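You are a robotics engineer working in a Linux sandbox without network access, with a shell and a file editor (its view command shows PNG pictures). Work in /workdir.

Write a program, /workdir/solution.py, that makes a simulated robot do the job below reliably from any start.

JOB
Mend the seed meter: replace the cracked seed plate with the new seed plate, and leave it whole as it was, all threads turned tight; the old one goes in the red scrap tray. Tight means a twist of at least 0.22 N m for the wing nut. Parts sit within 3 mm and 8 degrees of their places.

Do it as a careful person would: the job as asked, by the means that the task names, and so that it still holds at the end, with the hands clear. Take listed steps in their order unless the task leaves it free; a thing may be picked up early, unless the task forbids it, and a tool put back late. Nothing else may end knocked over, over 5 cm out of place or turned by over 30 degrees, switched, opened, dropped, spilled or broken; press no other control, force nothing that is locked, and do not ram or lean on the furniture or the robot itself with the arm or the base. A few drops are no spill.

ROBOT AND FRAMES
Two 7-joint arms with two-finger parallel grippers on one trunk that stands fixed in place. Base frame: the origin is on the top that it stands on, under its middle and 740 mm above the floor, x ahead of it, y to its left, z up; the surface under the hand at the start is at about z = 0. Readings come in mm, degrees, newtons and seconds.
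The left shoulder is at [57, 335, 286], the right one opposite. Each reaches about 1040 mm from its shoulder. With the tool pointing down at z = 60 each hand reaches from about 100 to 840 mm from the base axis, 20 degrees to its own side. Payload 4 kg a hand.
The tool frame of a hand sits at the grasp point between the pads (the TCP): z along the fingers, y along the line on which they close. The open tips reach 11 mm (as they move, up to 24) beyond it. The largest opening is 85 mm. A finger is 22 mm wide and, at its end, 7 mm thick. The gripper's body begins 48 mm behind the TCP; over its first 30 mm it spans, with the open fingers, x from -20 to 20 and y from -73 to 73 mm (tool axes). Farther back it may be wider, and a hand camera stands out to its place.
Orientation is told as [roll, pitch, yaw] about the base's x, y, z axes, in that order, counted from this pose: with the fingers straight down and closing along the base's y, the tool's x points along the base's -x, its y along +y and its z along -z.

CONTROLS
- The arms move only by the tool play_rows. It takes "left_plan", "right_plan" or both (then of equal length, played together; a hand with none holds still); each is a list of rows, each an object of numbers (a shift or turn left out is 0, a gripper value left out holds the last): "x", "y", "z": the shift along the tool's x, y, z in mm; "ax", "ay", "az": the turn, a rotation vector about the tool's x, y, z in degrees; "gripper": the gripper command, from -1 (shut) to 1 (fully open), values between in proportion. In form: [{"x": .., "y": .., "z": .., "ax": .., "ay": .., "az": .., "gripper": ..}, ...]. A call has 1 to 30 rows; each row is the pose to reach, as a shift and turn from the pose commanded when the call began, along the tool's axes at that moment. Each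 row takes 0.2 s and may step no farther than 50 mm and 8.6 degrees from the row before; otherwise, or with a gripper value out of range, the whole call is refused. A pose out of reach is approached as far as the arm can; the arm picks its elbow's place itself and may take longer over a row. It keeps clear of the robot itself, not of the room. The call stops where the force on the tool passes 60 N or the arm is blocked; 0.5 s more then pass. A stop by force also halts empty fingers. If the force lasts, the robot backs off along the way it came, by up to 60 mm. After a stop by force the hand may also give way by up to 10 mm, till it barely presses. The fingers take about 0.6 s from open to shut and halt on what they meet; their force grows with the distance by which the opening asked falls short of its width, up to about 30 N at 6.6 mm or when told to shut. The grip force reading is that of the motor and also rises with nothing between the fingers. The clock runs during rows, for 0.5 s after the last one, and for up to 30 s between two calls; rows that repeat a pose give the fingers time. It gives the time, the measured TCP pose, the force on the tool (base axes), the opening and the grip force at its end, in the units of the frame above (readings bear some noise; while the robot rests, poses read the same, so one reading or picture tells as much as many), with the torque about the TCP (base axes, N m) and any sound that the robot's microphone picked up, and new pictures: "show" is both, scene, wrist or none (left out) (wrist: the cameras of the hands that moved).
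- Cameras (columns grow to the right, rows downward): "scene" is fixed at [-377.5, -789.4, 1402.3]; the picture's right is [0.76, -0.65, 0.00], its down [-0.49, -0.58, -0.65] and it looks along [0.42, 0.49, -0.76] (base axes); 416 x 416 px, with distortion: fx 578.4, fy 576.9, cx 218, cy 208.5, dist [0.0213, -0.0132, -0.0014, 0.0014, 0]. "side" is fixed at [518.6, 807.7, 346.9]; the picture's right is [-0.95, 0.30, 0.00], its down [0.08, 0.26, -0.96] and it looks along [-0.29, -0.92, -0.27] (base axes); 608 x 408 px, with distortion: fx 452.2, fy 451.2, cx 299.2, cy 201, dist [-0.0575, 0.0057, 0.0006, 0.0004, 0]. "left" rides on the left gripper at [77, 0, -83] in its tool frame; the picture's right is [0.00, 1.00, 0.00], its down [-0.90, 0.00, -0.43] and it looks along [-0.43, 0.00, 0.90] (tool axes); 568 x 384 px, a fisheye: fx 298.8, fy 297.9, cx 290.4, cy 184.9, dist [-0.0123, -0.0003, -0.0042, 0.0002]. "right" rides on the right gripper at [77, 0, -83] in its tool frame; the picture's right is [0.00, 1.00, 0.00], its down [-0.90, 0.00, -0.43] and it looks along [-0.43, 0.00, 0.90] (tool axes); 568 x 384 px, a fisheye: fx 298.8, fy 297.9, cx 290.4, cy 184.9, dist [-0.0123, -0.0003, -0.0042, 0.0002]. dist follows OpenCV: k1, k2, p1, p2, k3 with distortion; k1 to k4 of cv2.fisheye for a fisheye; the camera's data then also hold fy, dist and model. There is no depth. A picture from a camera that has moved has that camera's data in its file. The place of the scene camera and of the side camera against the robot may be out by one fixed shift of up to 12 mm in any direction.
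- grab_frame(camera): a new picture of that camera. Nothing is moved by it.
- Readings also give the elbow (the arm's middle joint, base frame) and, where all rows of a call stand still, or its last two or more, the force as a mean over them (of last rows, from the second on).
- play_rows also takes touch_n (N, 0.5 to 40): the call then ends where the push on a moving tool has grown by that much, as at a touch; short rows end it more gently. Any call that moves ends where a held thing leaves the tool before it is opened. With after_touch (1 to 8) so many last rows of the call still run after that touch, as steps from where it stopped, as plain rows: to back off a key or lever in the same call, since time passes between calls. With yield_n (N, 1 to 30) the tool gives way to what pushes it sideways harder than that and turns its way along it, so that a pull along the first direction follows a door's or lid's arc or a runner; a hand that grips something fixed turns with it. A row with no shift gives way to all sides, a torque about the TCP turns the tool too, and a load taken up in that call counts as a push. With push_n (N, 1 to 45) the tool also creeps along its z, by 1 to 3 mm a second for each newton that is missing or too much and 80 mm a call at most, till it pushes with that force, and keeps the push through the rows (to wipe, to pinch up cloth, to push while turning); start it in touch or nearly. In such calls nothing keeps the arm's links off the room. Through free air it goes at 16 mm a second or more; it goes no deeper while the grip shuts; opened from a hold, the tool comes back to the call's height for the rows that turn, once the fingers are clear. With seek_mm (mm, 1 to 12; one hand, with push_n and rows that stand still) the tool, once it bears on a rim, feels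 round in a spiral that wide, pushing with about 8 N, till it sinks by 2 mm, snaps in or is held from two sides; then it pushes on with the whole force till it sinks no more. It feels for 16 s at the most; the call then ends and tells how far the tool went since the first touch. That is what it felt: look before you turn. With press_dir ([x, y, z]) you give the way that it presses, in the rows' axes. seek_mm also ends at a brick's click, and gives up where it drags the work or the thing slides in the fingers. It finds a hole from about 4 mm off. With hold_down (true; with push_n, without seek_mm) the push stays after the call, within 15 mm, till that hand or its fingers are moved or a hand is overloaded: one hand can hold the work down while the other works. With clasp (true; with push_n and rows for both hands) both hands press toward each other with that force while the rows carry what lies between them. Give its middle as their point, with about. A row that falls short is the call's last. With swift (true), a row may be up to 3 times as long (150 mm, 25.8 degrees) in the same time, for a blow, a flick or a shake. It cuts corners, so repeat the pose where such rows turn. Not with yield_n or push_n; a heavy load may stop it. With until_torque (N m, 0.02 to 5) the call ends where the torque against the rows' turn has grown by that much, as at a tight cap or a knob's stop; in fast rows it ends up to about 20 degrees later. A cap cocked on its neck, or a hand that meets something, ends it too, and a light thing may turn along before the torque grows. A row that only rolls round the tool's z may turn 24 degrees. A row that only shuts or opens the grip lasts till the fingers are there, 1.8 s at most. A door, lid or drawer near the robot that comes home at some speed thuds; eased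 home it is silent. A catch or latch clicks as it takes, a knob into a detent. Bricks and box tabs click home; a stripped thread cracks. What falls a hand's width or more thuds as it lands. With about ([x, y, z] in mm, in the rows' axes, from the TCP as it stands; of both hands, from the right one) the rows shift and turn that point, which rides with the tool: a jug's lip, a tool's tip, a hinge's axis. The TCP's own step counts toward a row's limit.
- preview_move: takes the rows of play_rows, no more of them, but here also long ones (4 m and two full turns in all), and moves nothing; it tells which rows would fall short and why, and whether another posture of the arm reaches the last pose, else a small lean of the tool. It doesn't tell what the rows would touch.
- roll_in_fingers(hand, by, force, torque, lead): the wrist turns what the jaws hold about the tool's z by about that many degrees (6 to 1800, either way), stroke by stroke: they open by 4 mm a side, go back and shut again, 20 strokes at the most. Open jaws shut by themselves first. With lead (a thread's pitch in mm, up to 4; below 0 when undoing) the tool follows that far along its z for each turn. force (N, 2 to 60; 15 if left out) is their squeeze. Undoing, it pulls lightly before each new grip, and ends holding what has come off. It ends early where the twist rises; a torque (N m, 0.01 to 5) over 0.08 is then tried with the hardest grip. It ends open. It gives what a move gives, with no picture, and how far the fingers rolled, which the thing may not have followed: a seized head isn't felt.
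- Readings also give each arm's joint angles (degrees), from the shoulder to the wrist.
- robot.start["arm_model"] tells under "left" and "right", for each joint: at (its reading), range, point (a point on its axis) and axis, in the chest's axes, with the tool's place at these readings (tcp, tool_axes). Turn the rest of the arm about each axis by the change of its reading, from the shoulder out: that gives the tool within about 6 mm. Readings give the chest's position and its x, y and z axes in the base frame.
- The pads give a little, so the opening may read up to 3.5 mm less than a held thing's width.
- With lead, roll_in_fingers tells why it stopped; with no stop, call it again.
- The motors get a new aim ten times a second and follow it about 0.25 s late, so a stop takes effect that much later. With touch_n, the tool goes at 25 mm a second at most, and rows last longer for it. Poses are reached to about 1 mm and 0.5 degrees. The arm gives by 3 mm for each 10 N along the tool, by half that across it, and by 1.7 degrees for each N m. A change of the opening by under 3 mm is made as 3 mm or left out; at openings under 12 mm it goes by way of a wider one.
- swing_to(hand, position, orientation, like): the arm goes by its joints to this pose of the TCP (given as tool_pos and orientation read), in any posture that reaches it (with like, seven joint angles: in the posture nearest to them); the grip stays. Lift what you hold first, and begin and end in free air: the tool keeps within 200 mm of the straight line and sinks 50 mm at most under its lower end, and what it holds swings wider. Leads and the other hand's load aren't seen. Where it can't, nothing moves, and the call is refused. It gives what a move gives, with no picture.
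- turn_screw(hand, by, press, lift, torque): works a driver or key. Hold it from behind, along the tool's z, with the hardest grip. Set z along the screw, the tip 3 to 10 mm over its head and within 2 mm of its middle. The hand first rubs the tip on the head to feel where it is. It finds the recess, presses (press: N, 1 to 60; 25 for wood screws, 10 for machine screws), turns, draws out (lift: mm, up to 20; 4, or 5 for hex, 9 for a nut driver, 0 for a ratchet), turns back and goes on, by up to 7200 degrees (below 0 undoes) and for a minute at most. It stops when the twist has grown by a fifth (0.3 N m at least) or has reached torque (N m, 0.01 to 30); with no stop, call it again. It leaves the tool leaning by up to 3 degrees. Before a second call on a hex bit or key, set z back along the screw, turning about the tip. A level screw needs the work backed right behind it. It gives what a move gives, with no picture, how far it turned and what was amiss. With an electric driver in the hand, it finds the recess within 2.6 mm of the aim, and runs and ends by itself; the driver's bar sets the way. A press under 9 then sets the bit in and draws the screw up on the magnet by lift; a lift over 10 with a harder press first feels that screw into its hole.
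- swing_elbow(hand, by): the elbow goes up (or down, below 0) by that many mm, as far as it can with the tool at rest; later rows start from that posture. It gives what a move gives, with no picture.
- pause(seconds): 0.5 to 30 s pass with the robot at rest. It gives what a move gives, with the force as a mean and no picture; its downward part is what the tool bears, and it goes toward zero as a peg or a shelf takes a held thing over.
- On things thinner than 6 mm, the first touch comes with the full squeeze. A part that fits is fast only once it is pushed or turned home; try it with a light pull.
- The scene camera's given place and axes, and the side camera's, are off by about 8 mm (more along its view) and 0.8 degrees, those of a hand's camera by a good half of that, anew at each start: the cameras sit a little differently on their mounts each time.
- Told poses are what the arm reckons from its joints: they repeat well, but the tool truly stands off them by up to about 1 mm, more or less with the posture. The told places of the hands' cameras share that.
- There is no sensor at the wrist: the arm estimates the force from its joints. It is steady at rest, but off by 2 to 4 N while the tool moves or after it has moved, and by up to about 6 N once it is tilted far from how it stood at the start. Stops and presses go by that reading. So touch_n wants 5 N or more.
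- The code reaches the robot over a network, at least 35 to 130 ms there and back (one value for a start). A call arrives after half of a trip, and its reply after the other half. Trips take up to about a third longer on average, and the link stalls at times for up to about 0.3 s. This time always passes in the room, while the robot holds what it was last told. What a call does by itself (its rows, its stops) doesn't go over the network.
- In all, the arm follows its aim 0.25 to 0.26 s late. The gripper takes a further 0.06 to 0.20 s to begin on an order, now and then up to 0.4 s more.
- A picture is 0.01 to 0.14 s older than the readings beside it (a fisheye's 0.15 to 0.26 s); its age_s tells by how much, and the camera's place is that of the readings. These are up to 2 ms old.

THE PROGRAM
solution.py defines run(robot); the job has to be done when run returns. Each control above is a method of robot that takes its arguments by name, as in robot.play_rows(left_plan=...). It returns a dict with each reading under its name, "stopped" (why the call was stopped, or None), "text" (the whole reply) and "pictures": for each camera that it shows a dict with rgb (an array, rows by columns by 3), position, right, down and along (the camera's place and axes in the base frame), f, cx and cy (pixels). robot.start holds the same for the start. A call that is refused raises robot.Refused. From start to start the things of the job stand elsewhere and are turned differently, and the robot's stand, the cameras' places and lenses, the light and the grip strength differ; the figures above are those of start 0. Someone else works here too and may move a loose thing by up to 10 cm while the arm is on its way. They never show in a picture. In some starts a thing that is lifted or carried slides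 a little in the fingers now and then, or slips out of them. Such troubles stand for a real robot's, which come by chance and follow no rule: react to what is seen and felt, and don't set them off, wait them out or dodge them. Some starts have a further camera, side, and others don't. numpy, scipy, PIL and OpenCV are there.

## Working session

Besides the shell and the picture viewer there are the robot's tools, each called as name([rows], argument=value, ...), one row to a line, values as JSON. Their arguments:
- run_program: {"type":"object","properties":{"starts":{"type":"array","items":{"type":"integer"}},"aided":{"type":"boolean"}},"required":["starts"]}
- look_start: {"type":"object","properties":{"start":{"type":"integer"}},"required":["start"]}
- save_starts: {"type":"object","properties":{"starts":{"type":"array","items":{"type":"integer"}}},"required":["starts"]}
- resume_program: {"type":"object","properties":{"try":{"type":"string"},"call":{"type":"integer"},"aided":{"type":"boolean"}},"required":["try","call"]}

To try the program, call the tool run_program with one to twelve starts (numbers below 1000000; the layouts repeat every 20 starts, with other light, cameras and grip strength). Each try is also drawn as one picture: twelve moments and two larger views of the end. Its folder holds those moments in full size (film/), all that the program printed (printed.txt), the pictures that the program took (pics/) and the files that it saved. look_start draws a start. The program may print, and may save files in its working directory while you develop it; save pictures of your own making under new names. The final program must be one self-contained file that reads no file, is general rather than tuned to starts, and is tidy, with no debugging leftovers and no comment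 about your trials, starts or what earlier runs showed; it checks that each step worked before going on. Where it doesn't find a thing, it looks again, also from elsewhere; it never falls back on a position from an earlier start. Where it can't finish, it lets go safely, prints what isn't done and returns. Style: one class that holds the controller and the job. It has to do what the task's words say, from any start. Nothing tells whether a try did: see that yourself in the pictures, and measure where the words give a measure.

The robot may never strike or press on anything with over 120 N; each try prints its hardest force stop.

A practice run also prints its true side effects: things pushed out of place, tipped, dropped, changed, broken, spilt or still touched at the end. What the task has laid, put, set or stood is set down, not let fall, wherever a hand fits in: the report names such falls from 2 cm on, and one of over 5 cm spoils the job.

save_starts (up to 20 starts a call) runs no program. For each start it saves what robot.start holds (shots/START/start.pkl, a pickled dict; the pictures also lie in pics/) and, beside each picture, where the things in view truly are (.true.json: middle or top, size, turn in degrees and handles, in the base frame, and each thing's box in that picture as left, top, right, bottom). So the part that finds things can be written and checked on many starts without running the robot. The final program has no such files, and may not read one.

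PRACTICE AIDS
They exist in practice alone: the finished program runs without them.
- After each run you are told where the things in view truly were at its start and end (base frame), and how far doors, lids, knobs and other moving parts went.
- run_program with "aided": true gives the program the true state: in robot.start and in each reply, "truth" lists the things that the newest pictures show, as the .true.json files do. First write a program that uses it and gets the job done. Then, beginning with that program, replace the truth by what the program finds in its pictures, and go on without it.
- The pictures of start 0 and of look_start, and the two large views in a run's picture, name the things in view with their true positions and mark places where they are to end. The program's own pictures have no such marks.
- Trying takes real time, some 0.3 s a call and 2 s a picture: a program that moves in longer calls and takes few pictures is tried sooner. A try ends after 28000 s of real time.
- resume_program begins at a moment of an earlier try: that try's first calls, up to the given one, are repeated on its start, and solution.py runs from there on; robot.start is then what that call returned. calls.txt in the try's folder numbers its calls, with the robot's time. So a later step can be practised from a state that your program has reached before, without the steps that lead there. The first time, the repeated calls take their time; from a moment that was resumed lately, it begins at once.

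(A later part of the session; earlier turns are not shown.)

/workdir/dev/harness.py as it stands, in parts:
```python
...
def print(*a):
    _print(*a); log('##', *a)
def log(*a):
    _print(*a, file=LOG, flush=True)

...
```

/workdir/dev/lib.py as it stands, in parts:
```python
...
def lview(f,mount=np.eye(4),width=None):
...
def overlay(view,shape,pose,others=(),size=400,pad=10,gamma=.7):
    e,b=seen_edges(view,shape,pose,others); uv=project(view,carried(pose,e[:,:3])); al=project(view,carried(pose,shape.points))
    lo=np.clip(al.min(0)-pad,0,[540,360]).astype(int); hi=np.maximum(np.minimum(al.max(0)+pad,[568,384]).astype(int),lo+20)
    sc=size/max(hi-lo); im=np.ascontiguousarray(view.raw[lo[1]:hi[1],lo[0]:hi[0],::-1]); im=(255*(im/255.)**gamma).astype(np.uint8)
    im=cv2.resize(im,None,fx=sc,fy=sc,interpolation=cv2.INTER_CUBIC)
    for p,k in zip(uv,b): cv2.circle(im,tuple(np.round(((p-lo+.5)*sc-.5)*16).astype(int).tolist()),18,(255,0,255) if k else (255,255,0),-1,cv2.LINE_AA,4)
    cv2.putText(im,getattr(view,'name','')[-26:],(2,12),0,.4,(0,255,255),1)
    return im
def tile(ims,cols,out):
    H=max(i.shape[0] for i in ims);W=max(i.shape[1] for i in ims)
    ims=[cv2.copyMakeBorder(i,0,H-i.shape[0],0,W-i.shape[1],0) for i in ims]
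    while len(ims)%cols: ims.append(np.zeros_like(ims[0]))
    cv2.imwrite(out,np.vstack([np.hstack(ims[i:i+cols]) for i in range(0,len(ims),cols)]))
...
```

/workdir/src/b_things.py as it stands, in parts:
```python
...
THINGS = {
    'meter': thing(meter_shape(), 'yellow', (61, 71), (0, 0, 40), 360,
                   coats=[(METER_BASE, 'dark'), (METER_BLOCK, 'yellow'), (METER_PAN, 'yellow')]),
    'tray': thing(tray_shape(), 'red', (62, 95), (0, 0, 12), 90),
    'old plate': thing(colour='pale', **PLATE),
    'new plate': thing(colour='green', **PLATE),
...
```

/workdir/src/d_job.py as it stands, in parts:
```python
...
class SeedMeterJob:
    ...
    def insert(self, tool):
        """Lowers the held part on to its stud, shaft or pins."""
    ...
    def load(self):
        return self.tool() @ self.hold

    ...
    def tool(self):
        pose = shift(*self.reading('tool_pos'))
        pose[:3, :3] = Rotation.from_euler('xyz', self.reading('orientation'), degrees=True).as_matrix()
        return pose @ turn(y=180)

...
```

```bash
cd /workdir; awk '/== take off the brush/{p=1} p' runs/022_start43/log.txt | cut -c1-260 | head -60
```

```text
== take off the brush 193.0 call 79
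   plan brush left pick [365.1 -51.2  68.8] 180 pitch 8 w 52 cost 15 cpu 0.4
80 194.6 approach>travel>rise>move l [263.7 120.5 170.3] [   0.3   -0.3 -120.1] w 74.4 F [ 1.2  0.2 -0.2] Tz -0.03 J [  48    9    2  126   -1   45 -104]  
81 196.8 carry>approach>travel>move l [366.8 -50.5 168.1] [ -0.5   7.8 179.7] w 74.4 F [ 1.3  0.7 -0.1] Tz -0.04 J [ 50  30  -8  95  14  52 -64]  
82 198.2 carry>approach>travel>move l [364.4 -51.7 114.9] [  0.3   7.9 179.9] w 74.4 F [ 0.1  0.4 -0.2] Tz -0.05 J [ 50  34  -7  99  15  43 -67]  
83 LOOK carry>approach>look>look
   note brush 0.75 [367.3 -51.3  43.8] yaw -0.4 tilt 0.5 None
84 200.0 bring>carry>grasp>move l [364.7 -51.3  98. ] [ -0.2   8.7 179.3] w 74.4 F [-0.3  0.6  0.4] Tz -0.06 J [ 52  35  -6 101  17  40 -68]  
85 202.0 bring>carry>grasp>move l [363.6 -51.7  68.8] [  0.2   8.4 179.4] w 74.4 F [0.4 0.3 1. ] Tz 0.09 J [ 52  38  -5 102  17  36 -69]  
86 203.4 bring>carry>grasp>grip l [363.6 -51.2  69.2] [  0.1   8.4 179.8] w 52.1 F [0.3 0.2 0.7] Tz 0.05 J [ 52  38  -5 102  17  36 -69]  
87 LOOK carry>lift>look>look
88 205.2 bring>carry>lift>move l [363.8 -51.6 128.3] [  0.1   8.4 179.8] w 52.1 F [ 0.6 -0.2  0.3] Tz 0.12 J [ 51  32  -7  99  15  45 -67]  
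89 LOOK look_at_load>look_at_load>look>look
   load brush SLID [ 1.9 -0.2  7.1] [ 0.  18.4  0.6] at [370.4 -52.2  96.3] yaw -0.6 tilt 18.8
   goal brush set_down [122.3 -83.5  33.5] 180 pitch -10 tilt 0 cost 1
90 208.7 bring>carry>put_down>move l [122.1 -82.9 135.6] [ -0.1 -10.6 179.9] w 52.1 F [ 2.6 -0.6 -0.6] Tz -0.11 J [ 60  30 -19 104  -1  49 -77]  
91 210.5 carry>put_down>set_down>move l [122.6 -83.8  51.6] [  0.2 -10.3 179.8] w 52.1 F [ 2.1 -0.1 -0.5] Tz -0.08 J [ 62  39 -17 109   1  36 -76]  
92 211.8 carry>put_down>set_down>move l [122.8 -83.7  49.3] [  0.2 -10.3 179.9] w 52.1 F [ 2.3 -0.8  0.5] Tz -0.12 J [ 62  40 -17 109   1  36 -76] stopped in row 3 (left hand): the force on the tool changed by as much as was asked; the c 
## take off the brush: the brush met something on the way down
93 214.0 free_hand>move l [123.1 -83.8 135.6] [  0.2 -10.3 179.9] w 52.1 F [ 1.   0.2 -0.7] Tz -0.22 J [ 61  30 -18 104  -1  49 -76]  
94 LOOK look_at_load>look_at_load>look>look
   load brush  [0. 0. 0.] [-0.  0.  0.] at [119.  -84.4 103.2] yaw -0.5 tilt 0.1
   goal brush set_down [ 122.3 -155.5   33.5] 180 pitch -10 tilt 0 cost 3
95 216.3 free_hand>put_down>move l [ 121.3 -155.4  135.2] [  0.2 -10.3 179.9] w 52.1 F [1.5 0.1 0.5] Tz -0.07 J [ 66  37 -17  90   0  55 -79]  
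96 218.1 free_hand>put_down>set_down>move l [ 122.7 -154.9   51. ] [  -0.1  -10.4 -179.7] w 52.1 F [ 1.1 -0.9  0.3] Tz -0.11 J [ 67  45 -15  94   1  44 -79]  
97 219.4 free_hand>put_down>set_down>move l [ 123.  -155.3   49.5] [   0.   -10.3 -179.6] w 52.1 F [ 1.4 -0.5  0.9] Tz -0.16 J [ 67  45 -15  94   1  44 -79] stopped in row 4 (left hand): the force on the tool changed by as much as was asked; the c 
## take off the brush: the brush met something on the way down
98 221.6 free_hand>move l [ 123.9 -155.2  135.3] [ -0.5 -10.3 180. ] w 52.1 F [ 2.1 -0.4 -1.2] Tz -0.17 J [ 66  38 -16  90  -1  56 -79]  
99 LOOK look_at_load>look_at_load>look>look
   load brush  [0. 0. 0.] [-0.  0.  0.] at [ 119.8 -155.4  102.8] yaw -0.5 tilt 0.6
   goal brush set_down [122.3 -95.5  33.5] 180 pitch -10 tilt 0 cost 1
100 224.0 free_hand>put_down>move l [121.  -95.5 135. ] [   0.2  -10.3 -179.7] w 52.1 F [ 1.5 -0.7 -1.1] Tz -0.22 J [ 63  31 -17 102  -2  50 -76]  
101 225.8 free_hand>put_down>set_down>move l [122.6 -96.1  51.7] [  0.1 -10.4 179.8] w 52.1 F [ 0.5 -0.2  0.7] Tz -0.13 J [ 64  40 -15 106  -1  37 -75]  
102 227.1 free_hand>put_down>set_down>move l [122.8 -96.1  49.4] [  0.1 -10.4 179.8] w 52.1 F [1.1 0.4 1.1] Tz -0.1 J [ 64  40 -15 106  -1  37 -75] stopped in row 4 (left hand): the force on the tool changed by as much as was asked; the c 
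## take off the brush: the brush met something on the way down
103 229.3 free_hand>move l [122.8 -96.2 135.4] [  0.1 -10.4 179.8] w 52.1 F [ 0.9 -1.2 -0.9] Tz -0.22 J [ 63  31 -16 102  -2  50 -76]  
104 LOOK look_at_load>look_at_load>look>look
   load brush  [0. 0. 0.] [-0.  0.  0.] at [118.7 -96.8 103. ] yaw -0.6 tilt 0.1
   goal brush set_down [ 146.3 -203.5   33.5] 180 pitch -10 tilt 0 cost 4
105 232.2 free_hand>put_down>move l [ 146.  -203.1  135.4] [  0.1 -10.4 179.8] w 52.1 F [ 1.5 -0.7 -0.7] Tz -0.04 J [ 67  43 -14  78  -1  62 -77]  
106 234.0 free_hand>put_down>set_down>move l [ 146.5 -202.7   51.2] [   0.   -10.5 -179.7] w 52.1 F [ 0.6 -0.5 -0.3] Tz -0.15 J [ 68  50 -13  82  -1  51 -76]  
107 235.1 free_hand>put_down>set_down>move l [ 146.8 -203.2   49.3] [   0.1  -10.5 -179.7] w 52.1 F [ 0.8 -0.6  0.6] Tz -0.15 J [ 68  50 -13  82   0  51 -76] stopped in row 3 (left hand): the force on the tool changed by as much as was asked; the c 
## take off the brush: the brush met something on the way down
108 237.3 free_hand>move l [ 146.4 -203.6  135.1] [   0.   -10.5 -179.7] w 52.1 F [ 1.5  0.  -0.6] Tz -0.15 J [ 68  43 -13  78  -2  62 -77]  
109 LOOK look_at_load>look_at_load>look>look
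   load brush  [0. 0. 0.] [-0.  0.  0.] at [ 142.2 -204.1  102.7] yaw -0.1 tilt 0.2
   goal brush set_down [120.2 -88.4  33.5] -150 pitch -10 tilt 0 cost 4
110 240.0 free_hand>put_down>move l [120.9 -88.5 136.2] [   0.   -10.3 -150.3] w 52.1 F [ 1.7 -1.6  0.3] Tz -0.22 J [ 69  26  -8 109 -10  43 -98]  
111 241.8 free_hand>put_down>set_down>move l [119.9 -88.5  51.1] [  -0.2  -10.3 -149.8] w 52.1 F [ 0.9  0.1 -0.2] Tz -0.03 J [ 68  36  -8 114 -11  28 -96]  
112 243.1 free_hand>put_down>set_down>move l [119.4 -88.5  49.5] [  -0.2  -10.3 -149.8] w 52.1 F [ 0.2 -0.2  0.4] Tz -0.06 J [ 69  37  -8 114 -11  28 -96] stopped in row 3 (left hand): the force on the tool changed by as much as was asked; the c 
## take off the brush: the brush met something on the way down
113 245.3 free_hand>move l [119.9 -88.  135.3] [  -0.2  -10.3 -149.8] w 52.1 F [ 0.2 -0.1 -0.5] Tz -0.22 J [ 69  26  -7 109 -10  42 -98]  
114 LOOK look_at_load>look_at_load>look>look
   load brush  [0. 0. 0.] [-0.  0.  0.] at [116.6 -90.4 102.9] yaw 29.7 tilt 0.4
   goal brush set_down [ 156.2 -208.4   33.5] -150 pitch -10 tilt 0 cost 1
115 248.1 free_hand>put_down>move l [ 155.7 -208.5  135.6] [   0.2  -10.2 -149.9] w 52.1 F [ 0.8 -0.1  0. ] Tz -0.17 J [  72   39   -4   84   -8   54 -100]  
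116 249.9 free_hand>put_down>set_down>move l [ 155.9 -208.7   51.3] [   0.2  -10.7 -150.3] w 52.1 F [ 0.7 -0.6  0.2] Tz -0.03 J [ 71  47  -5  88 -10  43 -97]  
117 251.0 free_hand>put_down>set_down>move l [ 156.2 -208.8   49.4] [   0.2  -10.6 -150.4] w 52.1 F [ 1.4 -1.   0.7] Tz -0.08 J [ 71  47  -5  88 -10  43 -97] stopped in row 3 (left hand): the force on the tool changed by as much as was asked; the c 
## take off the brush: the brush met something on the way down
118 253.2 free_hand>move l [ 156.2 -208.6  135.4] [  -0.2  -10.5 -150.2] w 52.1 F [ 1.1  0.3 -1.4] Tz -0.17 J [ 71  40  -4  83  -9  55 -99]  
```

View /workdir/runs/022_start43/film.png

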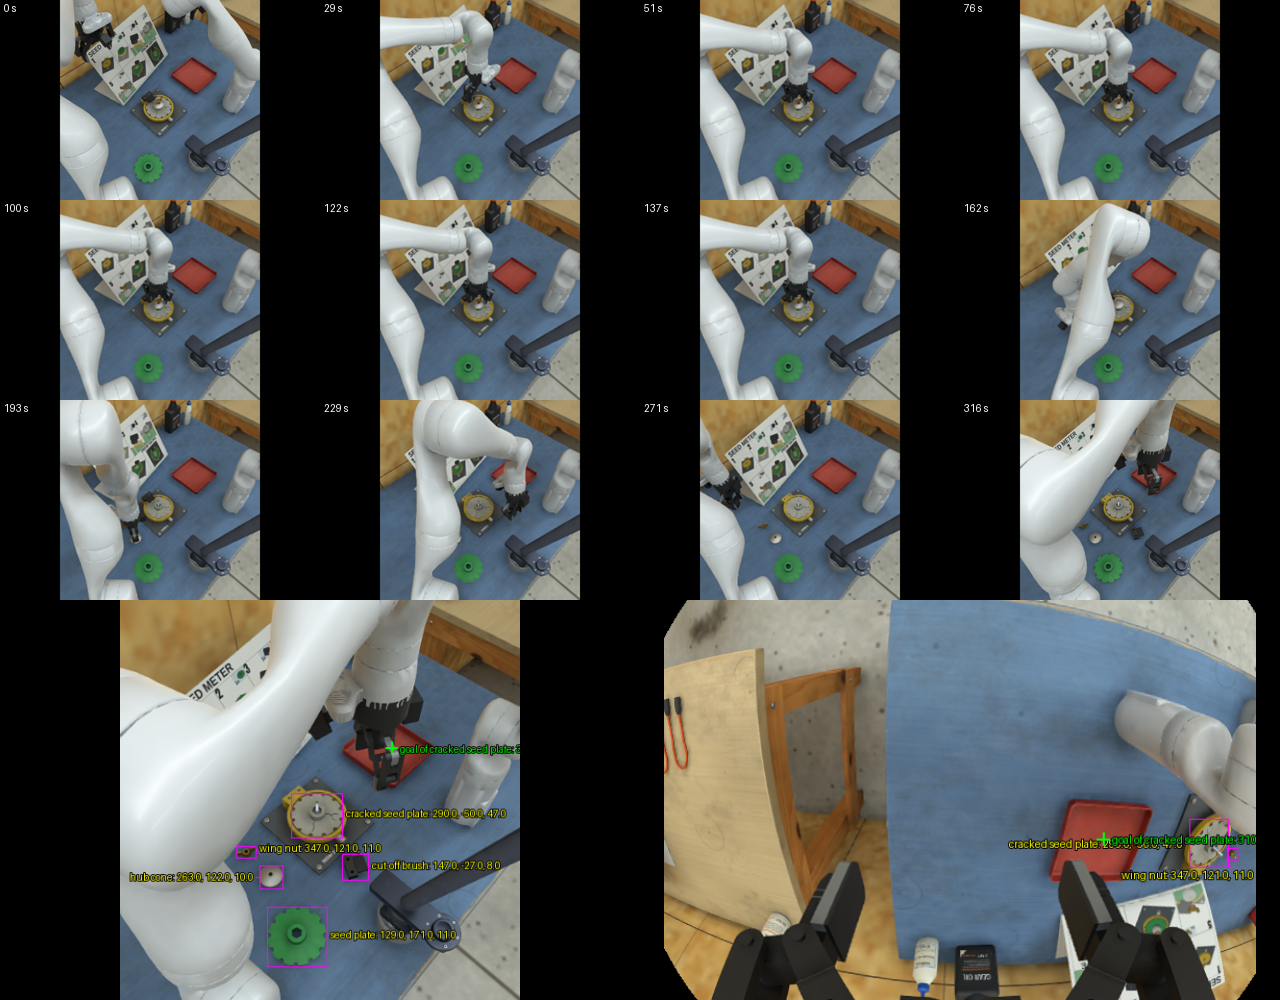

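```bash
cd /workdir; cat > dev/l1.py <<'EOF'
# overlay of the held part as estimated after the look: l1.py try call nextcall ...
import sys; sys.path.insert(0,'/workdir/dev')
from lib import *
ims=[]
for a in sys.argv[2:]:
    c,n=a.split(':'); v=lview(f'runs/{sys.argv[1]}/p{int(c):03d}.pkl'); d=pickle.load(open(f'runs/{sys.argv[1]}/p{int(n):03d}.pkl','rb'))
    ims.append(overlay(v,THINGS[d['held']].shape,v.tool@d['hold'],size=520,pad=50))
tile(ims,min(3,len(ims)),'v/l1.png')
EOF
python3 dev/l1.py 022_start43 87:89 89:94 94:99 99:104 109:114 114:119; tail -22 runs/022_start43/log.txt | cut -c1-200
```

```text
   goal brush set_down [455.2 164.2  26. ] -120 pitch -40 tilt 10 cost 16
140 295.2 free_hand>put_down>move l [455.2 164.5 127.2] [  -0.1  -39.9 -120. ] w 52.1 F [ 2.2 -0.1 -0.2] Tz -0.42 J [ -7  43  -9  95 -30  67 -43]  
141 297.0 free_hand>put_down>set_down>move l [455.2 162.8  50.1] [  -0.1  -40.2 -120.1] w 52.1 F [ 1.4  0.8 12.9] Tz -0.41 J [ -7  52 -10  96 -32  59 -37]  
142 297.8 free_hand>put_down>set_down>move l [455.4 162.8  49.8] [   0.3  -40.3 -120.2] w 52.1 F [ 0.2  1.2 26.9] Tz -0.42 J [ -7  52 -10  96 -32  58 -37]  
143 299.0 free_hand>put_down>set_down>move l [455.4 162.9  46.3] [   0.4  -40.2 -120.1] w 52.1 F [3.4 0.  0.8] Tz -0.34 J [ -7  52 -10  97 -32  58 -37] stopped in row 3 (left hand): the force on the t
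## take off the brush: the brush met something on the way down
144 301.2 free_hand>move l [455.4 163.6 128.6] [   0.2  -39.8 -119.9] w 52.1 F [ 2.  -0.5  0.2] Tz -0.45 J [ -7  42  -9  96 -31  67 -43]  
145 LOOK look_at_load>look_at_load>look>look
   load brush SLID [-0.5 -0.3 -4.5] [-0.  -4.9 -0.5] at [451.3 155.7 113.4] yaw 59.7 tilt 5.5
   goal brush set_down [116.8 -80.3  27.7] -120 pitch -28 tilt 17 cost 14
146 306.2 free_hand>put_down>move l [116.3 -80.5 130.1] [   0.   -28.2 -119.8] w 52.1 F [2.  0.  0.4] Tz -0.21 J [ 49  24 -21 128 -50  18 -81]  
147 308.0 free_hand>put_down>set_down>move l [116.6 -80.5  46.6] [   0.1  -28.1 -119.9] w 52.1 F [0.5 0.6 1. ] Tz -0.19 J [ 34  46 -44 131 -56  -8 -67]  
148 309.0 free_hand>put_down>set_down>move l [116.7 -80.3  46.5] [   0.   -28.  -119.9] w 52.1 F [0.6 1.1 1.4] Tz -0.16 J [ 34  46 -44 131 -56  -8 -67] stopped in row 2 (left hand): the force on the t
## take off the brush: the brush met something on the way down
## Not done: take off the brush, put the cracked plate in the scrap tray, fit the new plate, fit the brush, fit the cone, put on and tighten the wing nut, check the work
== withdraw the hand 309.0 call 148
149 310.1 withdraw>move l [116.5 -80.5  46.5] [   0.   -28.  -119.9] w 52.1 F [1.1 0.9 1.8] Tz -0.21 J [ 34  46 -44 131 -56  -8 -67] stopped in row 2 (left hand): the force on the tool changed by as m
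150 311.3 withdraw>release>grip l [116.5 -80.5  46.5] [   0.   -28.  -119.9] w 74.7 F [1.1 0.6 0.4] Tz -0.22 J [ 34  46 -44 131 -56  -8 -67]  
151 313.1 withdraw>release>move l [116.8 -80.2 106.6] [   0.1  -28.  -120.4] w 74.7 F [ 1.3 -0.7 -0.1] Tz -0.26 J [ 47  28 -24 129 -56  14 -73]  
152 314.2 withdraw>free_hand>rise>move l [117.3 -80.3 169.9] [   0.2  -28.  -120.4] w 74.7 F [ 1.4 -0.5 -0.4] Tz -0.34 J [ 56  17 -12 125 -44  28 -89]  
153 316.1 withdraw>move l [140.2 -18.  390. ] [  -0.2   -0.1 -119.9] w 74.7 F [0.4 0.4 0.3] Tz -0.05 J [  84    6    8   85   -1   89 -136]  
## sim 316.1 real 593 calls 153
```

View /workdir/v/l1.png

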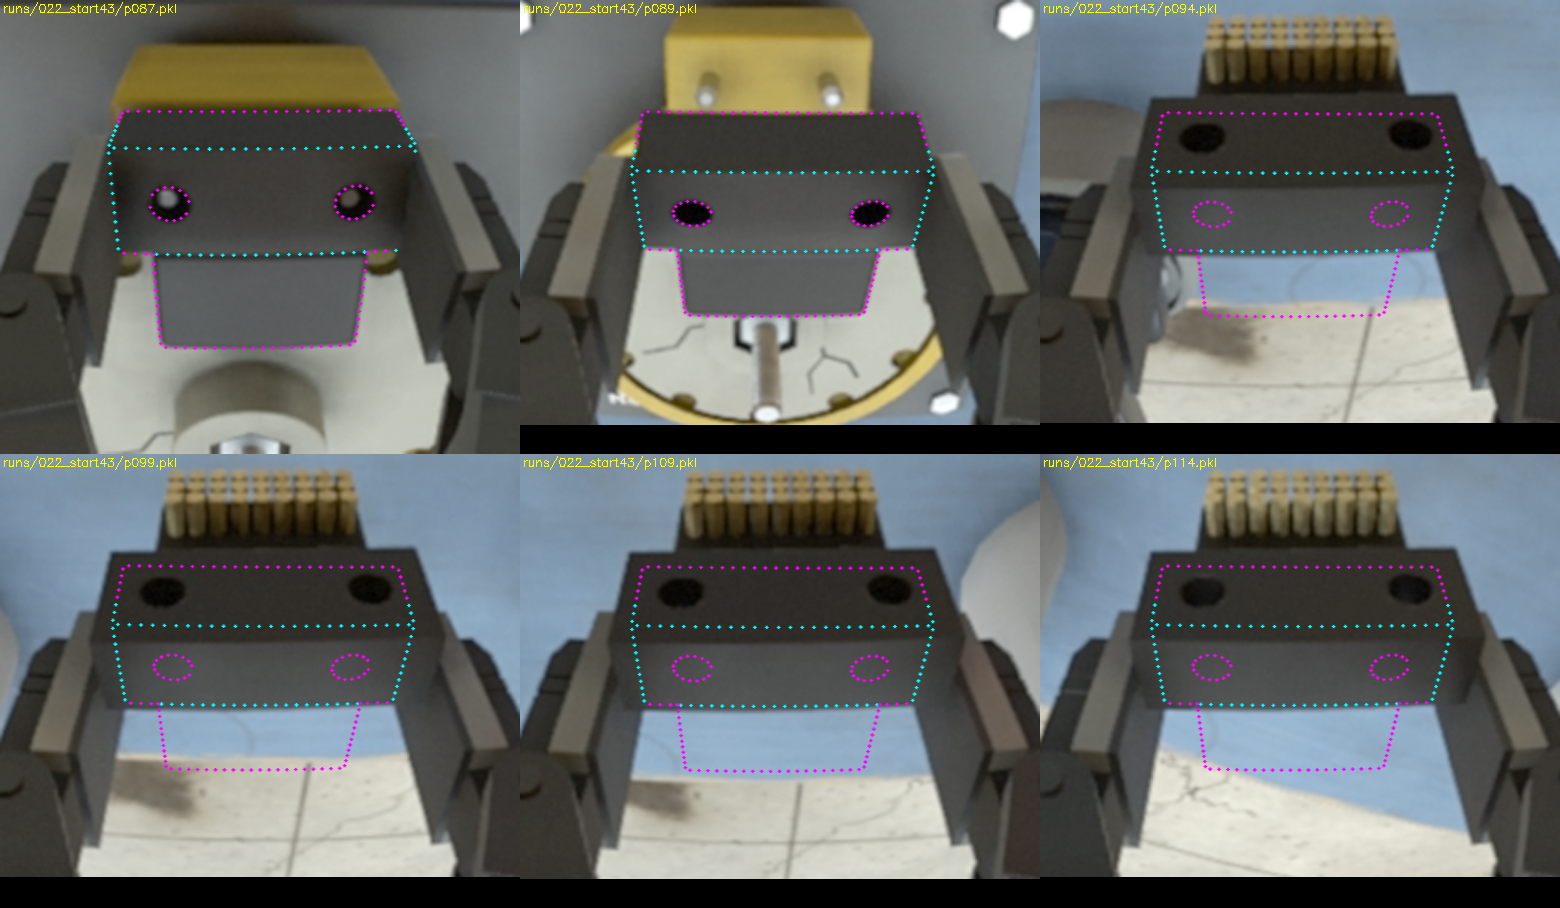

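```bash
cd /workdir; grep -n "slipped" -B7 runs/022_start42/log.txt | cut -c1-230 | grep -v "^--" | head -50; echo; grep -n "missed" -B9 -A8 runs/022_start50/log.txt | cut -c1-200
```

```text
57-48 154.0 carry>unscrew_nut>turn_nut>twist l [290.3   0.5 116.4] [ -0.3   0.3 -67.2] w 16.8 F [-2.4  5.2 -1.9] Tz -0.12 J [  99   44   70  112  -49   61 -119]  
58-49 155.6 carry>unscrew_nut>pull_nut_off>move l [290.1  -0.8 125.9] [ -0.2   0.1 -67.7] w 16.8 F [-0.5  1.9 -1.9] Tz -0.19 J [ 100   43   71  112  -47   62 -120]  
59-50 LOOK pull_nut_off>lift>look>look
60-51 156.8 unscrew_nut>pull_nut_off>lift>move l [290.   -0.6 129.7] [ -0.2   0.1 -67.7] w 16.8 F [-0.5  0.4 -1.1] Tz -0.25 J [ 100   43   71  111  -47   62 -120]  
61-52 LOOK look_at_load>look_at_load>look>look
62-   load nut  [-0.1  0.1 -0.1] [ 0.  0. -0.] at [290.7  -1.8 101.9] yaw -89.9 tilt 0.3
63-   goal nut set_down [371.7 169.4  27.8] -90 pitch 0 tilt 0 cost 3
64:53 take_off>bring>carry>put_down>move EXC the nut slipped out of the fingers time_s: 158.4 | left_tool_pos: [333.3, 90.2, 129.3] | left_orientation: [-0.2, 0.0, -79.5] | left_force: [0.2, -2.3, -1.4] | left_wrist_torque: [0.32,
65:## take off the wing nut: the nut slipped out of the fingers
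111-89 LOOK carry>lift>look>look
112-90 237.7 dig_out>carry>lift>move l [292.2  28.3 123.9] [-0.3  0.2 98.5] w 42.8 F [-0.5  0.3 -1.2] Tz -0.24 J [ 51  24  -1 115   1  41  28]  
113-91 LOOK look_at_load>look_at_load>look>look
114-   load nut  [0.1 0.  0.1] [ 0.  -0.1  0. ] at [291.7  42.7 110.1] yaw 22.7 tilt 89.4
115-92 PREVIEW every row is in reach
116-   goal nut set_down [371.  179.5  20.2] 90 pitch 74 tilt 16 cost 46
117-93 240.4 dig_out>carry>put_down>move l [371.  179.1 125.2] [ 0.2 -0.2 90.4] w 42.4 F [ 0.2  0.4 -0.9] Tz -0.18 J [ 23  21  -3 120   2  39  62]  
118:94 take_off>bring>dig_out>carry>put_down>move EXC the nut slipped out of the fingers time_s: 243.2 | left_tool_pos: [371.3, 179.5, 122.3] | left_orientation: [-0.5, 74.3, 89.2] | left_force: [1.8, -1.3, -3.5] | left_mean force
119:## take off the wing nut: the nut slipped out of the fingers
135-107 283.8 carry>approach>travel>move l [452.5 237.2  66.1] [  -0.1    0.4 -171.9] w 66.0 F [ 1.1 -0.9 -0.3] Tz 0.03 J [ 13  33  -1 114   1  33 -22]  
136-108 LOOK carry>approach>look>look
137-   note nut 0.82 [435.7 233.5   9.4] yaw 80.5 tilt 88.8 None
138-109 284.8 bring>carry>grasp>move l [453.7 236.3  51.3] [   0.2    0.  -171.3] w 66.0 F [-1.3 -1.4  0.1] Tz -0.14 J [ 12  35  -1 114   1  31 -22]  
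139-110 286.9 bring>carry>grasp>move l [453.1 237.   21.4] [   0.2    0.  -171.4] w 66.0 F [-0.7 -0.4  1.3] Tz -0.18 J [ 12  39  -1 115   1  26 -22]  
140-111 288.8 bring>carry>grasp>grip l [453.5 237.1  22.5] [  -0.1    0.  -171.5] w 42.8 F [-0.8 -1.2  2.5] Tz -0.14 J [ 13  39   0 115   1  27 -22]  
141-112 LOOK carry>lift>look>look
142:113 take_off>bring>carry>lift>move EXC the nut slipped out of the fingers time_s: 290.9 | left_tool_pos: [453.2, 236.8, 122.7] | left_orientation: [-0.2, 0.0, -171.4] | left_force: [-1.4, 0.6, -0.4] | left_wrist_torque: [-0.06
143:## take off the wing nut: the nut slipped out of the fingers

161-126 LOOK gauge_camera>look_round>look>look
162-   gauge [ 0.4 -1.6  1.5  0.2  0.3  0.1] [289.9  49.2   0. ] -0.29
163-127 296.1 carry>approach>travel>move r [219.5 287.4 171.7] [   0.4    0.  -109.4] w 56.0 F [ 0.2 -1.5  0.3] Tz 0.03 J [78 52  6 50 -4 78 -3]  
164-128 298.4 carry>approach>travel>move r [216.9 287.7  74.1] [  -0.1    0.  -109.4] w 56.0 F [ 0.1  0.  -0.9] Tz 0.08 J [78 57  6 58 -6 65 -2]  
165-129 LOOK carry>approach>look>look
166-   note new plate 0.96 [215.4 289.1  -0.3] yaw 10.7 tilt 0.5 None
167-130 299.4 bring>carry>grasp>move r [215.7 288.9  60.9] [   0.1    0.5 -109.4] w 56.3 F [-0.5 -1.3 -0.4] Tz -0.11 J [78 57  6 59 -6 63 -2]  
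168-131 301.5 bring>carry>grasp>move r [214.9 289.   30. ] [   0.4    0.2 -109. ] w 56.0 F [-0.3 -0.6  1.2] Tz 0.05 J [79 60  6 60 -5 60 -2]  
169-132 302.9 bring>carry>grasp>grip r [214.9 288.9  30. ] [   0.4    0.2 -109. ] w 0.0 F [-0.2 -0.7  1.3] Tz 0.04 J [79 60  6 60 -5 60 -2]  
170:## fit the new plate: the fingers missed the new plate
171-133 304.0 free_hand>grip r [214.9 288.9  30. ] [   0.4    0.2 -109. ] w 13.9 F [-0.3 -0.7  1.3] Tz 0.05 J [79 60  6 60 -5 60 -2]  
172-134 305.4 free_hand>rise>move r [214.7 288.2 170.8] [   0.4    0.3 -109.1] w 13.9 F [-1.1 -1.1 -0.7] Tz -0.09 J [78 51  6 51 -4 77 -3]  
173-135 306.8 search>look_round>travel>move r [230.3 241.5 209.8] [  -0.2    0.2 -106.7] w 85.3 F [-0.9  1.   0.9] Tz 0.09 J [76 43  7 60 -5 77  3]  
174-136 309.3 find>search>look_round>twist r [230.4 241.5 209.5] [-0.1  0.1  8.4] w 85.3 F [-0.1 -1.1  0.1] Tz 0.14 J [ 50  58 -67  58  52  90  87]  
175-137 LOOK search>look_round>look>look
176-138 313.7 find>search>look_round>twist r [230.  241.6 209.5] [ -0.1  -0.1 138.6] w 85.3 F [ 0.9 -1.1 -0.7] Tz 0.08 J [ 97  52  59  61 -43  87 -90]  
177-139 LOOK search>look_round>look>look
178-140 316.2 find>search>look_round>twist r [230.6 241.9 210. ] [   0.2   -0.1 -106.3] w 85.3 F [-0.4 -0.9  0.9] Tz 0.29 J [ 61  47 -28  58  21  79 -12]  
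```

```bash
cd /workdir; cat dev/drops.py | head -50; cat > dev/slips.py <<'EOF'
import re,sys,glob,collections
N=collections.Counter(); S=collections.defaultdict(list)
for f in sorted(sum([glob.glob(f'runs/{p}*/log.txt') for p in sys.argv[1:]],[])):
    key=None
    for l in open(f):
        m=re.match(r'   plan (.*?) (left|right) pick .* w (\S+)',l)
        if m: plan=(m[1],m[3])
        if 'reach_for_nut>grasp>grip' in l: plan=('nut','stud')
        if 'lift>look>look' in l: key=plan; N[key]+=1
        if 'EXC' in l and 'slipped' in l: S[key].append(f.split('/')[1][1:].replace('_start','s')+':'+l.split()[0]+':'+l.split()[1].split('>')[-2])
for k in sorted(N): print(k,N[k],len(S[k]),' '.join(S[k])[:420])
EOF
python3 dev/slips.py 019 020 021 022
```

```text
class Drops(Dev):
    left = 5; done = []
    def play(self, steps, opening=None, **options):
        who = [f.name for f in traceback.extract_stack()]
        if not hasattr(self, 'rng'): self.rng = np.random.default_rng(int(self.state['left_tool_pos'][0] * 10) + SEED)
        if self.held and self.left and not options and who[-2] == 'move' and who[-3] in ('lift', 'put_down') and lean_of(self.tool()) < 20 and self.held not in self.fallen and self.done.count(self.held) < 2 and self.done[-1:] != [self.held] \
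                and self.rng.random() < CHANCE.get(self.held, 0.2) * (0.6 if who[-3] == 'lift' else 1.2):
            orig = steps; self.left -= 1; name = self.held; n = len(steps); k = int(self.rng.integers(n // 2 if who[-3] == 'lift' else 1, n))
            steps = [np.array(s, float) for s in steps[:k + 1]]; steps += [steps[-1]] * 2
            wobble = np.r_[self.rng.normal(0, 2.5, 2), 0, self.rng.normal(0, 3, 2), 0]
            plan = self.rows([s + wobble * (i >= k - 1) for i, s in enumerate(steps)]); rows = plan[f'{self.hand}_plan']
            rows[max(0, k - 1)]['gripper'] = min(1, (self.width + 25) / 42.5 - 1)
            self.held = None
            try: self.call('play_rows', **plan)
            except RuntimeError: self.held = name; self.left += 1; return super().play(orig, opening, **options)
            self.held = name
            self.done = self.done + [name]; t = self.truth[TN[name]]; print('DROP', name, who[-3], self.count, (t['centre'] - self.places['meter'][:3, 3]).round(), t['tilt'])
            return super().play([np.zeros(6)] * 2, 0)
        return super().play(steps, opening, **options)
    def tighten_nut(self): self.fit('nut')
    def inspect(self): pass

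SEED = 3
CHANCE = {'nut': 0.6, 'cone': 0.4, 'brush': 0.4, 'old plate': 0.25, 'new plate': 0.25}
def run(robot):
    job = Drops(robot)
    try: job.run()
    except SystemError: print('GUARD')
    except Exception: print(traceback.format_exc()[-900:])
    print('sim', job.state['time_s'], 'real', round(time.time() - job.t0), 'calls', job.count)
('brush', '46') 2 0 
('brush', '52') 101 27 19s11:122:lift 19s14:132:lift 19s15:109:lift 19s18:133:lift 19s24:174:lift 19s24:287:lift 19s5:211:lift 19s9:125:lift 19s9:157:lift 21s11:139:put_down 21s12:207:put_down 21s12:292:set_down 21s16:151:put_down 21s21:105:lift 21s21:203:lift 21s22:317:lift 21s23:181:lift 21s24:145:put_down 21s25:99:lift 21s25:237:lift 21s26:199:put_down 21s28:139:lift 21s28:226:lift 21s33:123:put_down 21s33:246:lift 21s37:132:put_down 22
('cone', '52') 101 34 19s10:73:put_down 19s10:227:lift 19s11:87:lift 19s14:99:put_down 19s15:90:put_down 19s16:91:put_down 19s18:97:lift 19s18:280:lift 19s24:139:lift 19s5:176:put_down 19s7:93:lift 19s7:241:put_down 19s9:90:lift 19s9:295:lift 21s11:73:lift 21s12:75:put_down 21s12:353:put_down 21s16:172:lift 21s21:70:lift 21s22:192:lift 21s22:360:lift 21s23:103:lift 21s24:109:lift 21s24:292:lift 21s25:72:put_down 21s28:334:lift 21s28:359:p
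('new plate', '33.6') 48 15 19s11:205:put_down 19s14:191:lift 19s15:190:lift 19s16:160:lift 19s18:203:lift 19s24:238:lift 19s5:275:lift 19s7:164:put_down 19s9:217:lift 21s21:159:put_down 21s24:224:lift 21s25:177:lift 21s28:262:lift 21s33:199:put_down 21s37:205:put_down
('nut', '17') 67 8 19s10:282:lift 19s16:273:put_down 20s5:239:lift 21s12:392:put_down 21s21:274:put_down 21s23:368:lift 21s24:338:put_down 21s28:609:lift
('nut', '19') 8 1 19s12:152:lift
('nut', '4') 2 0 
('nut', '44') 16 10 19s12:118:lift 19s12:194:lift 19s12:268:lift 19s16:342:lift 19s16:576:lift 19s24:120:lift 19s5:113:lift 19s7:74:set_down 22s42:94:put_down 22s42:113:lift
('nut', 'stud') 50 23 19s12:57:put_down 19s14:52:lift 19s15:52:lift 19s16:53:put_down 19s18:52:lift 19s21:57:put_down 19s24:52:lift 19s5:54:put_down 19s7:52:lift 19s9:54:put_down 20s5:55:tip_over 20s7:52:tip_over 21s11:54:put_down 21s16:56:put_down 21s22:143:put_down 21s23:58:lift 21s24:52:lift 21s26:52:put_down 21s28:49:lift 21s28:77:put_down 21s33:54:put_down 21s37:57:put_down 22s42:53:put_down
('old plate', '33.6') 42 10 19s10:133:put_down 19s11:162:lift 19s14:151:lift 19s15:149:lift 19s9:182:lift 21s22:256:lift 21s23:224:lift 21s25:140:put_down 21s26:110:put_down 22s45:120:put_down
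```

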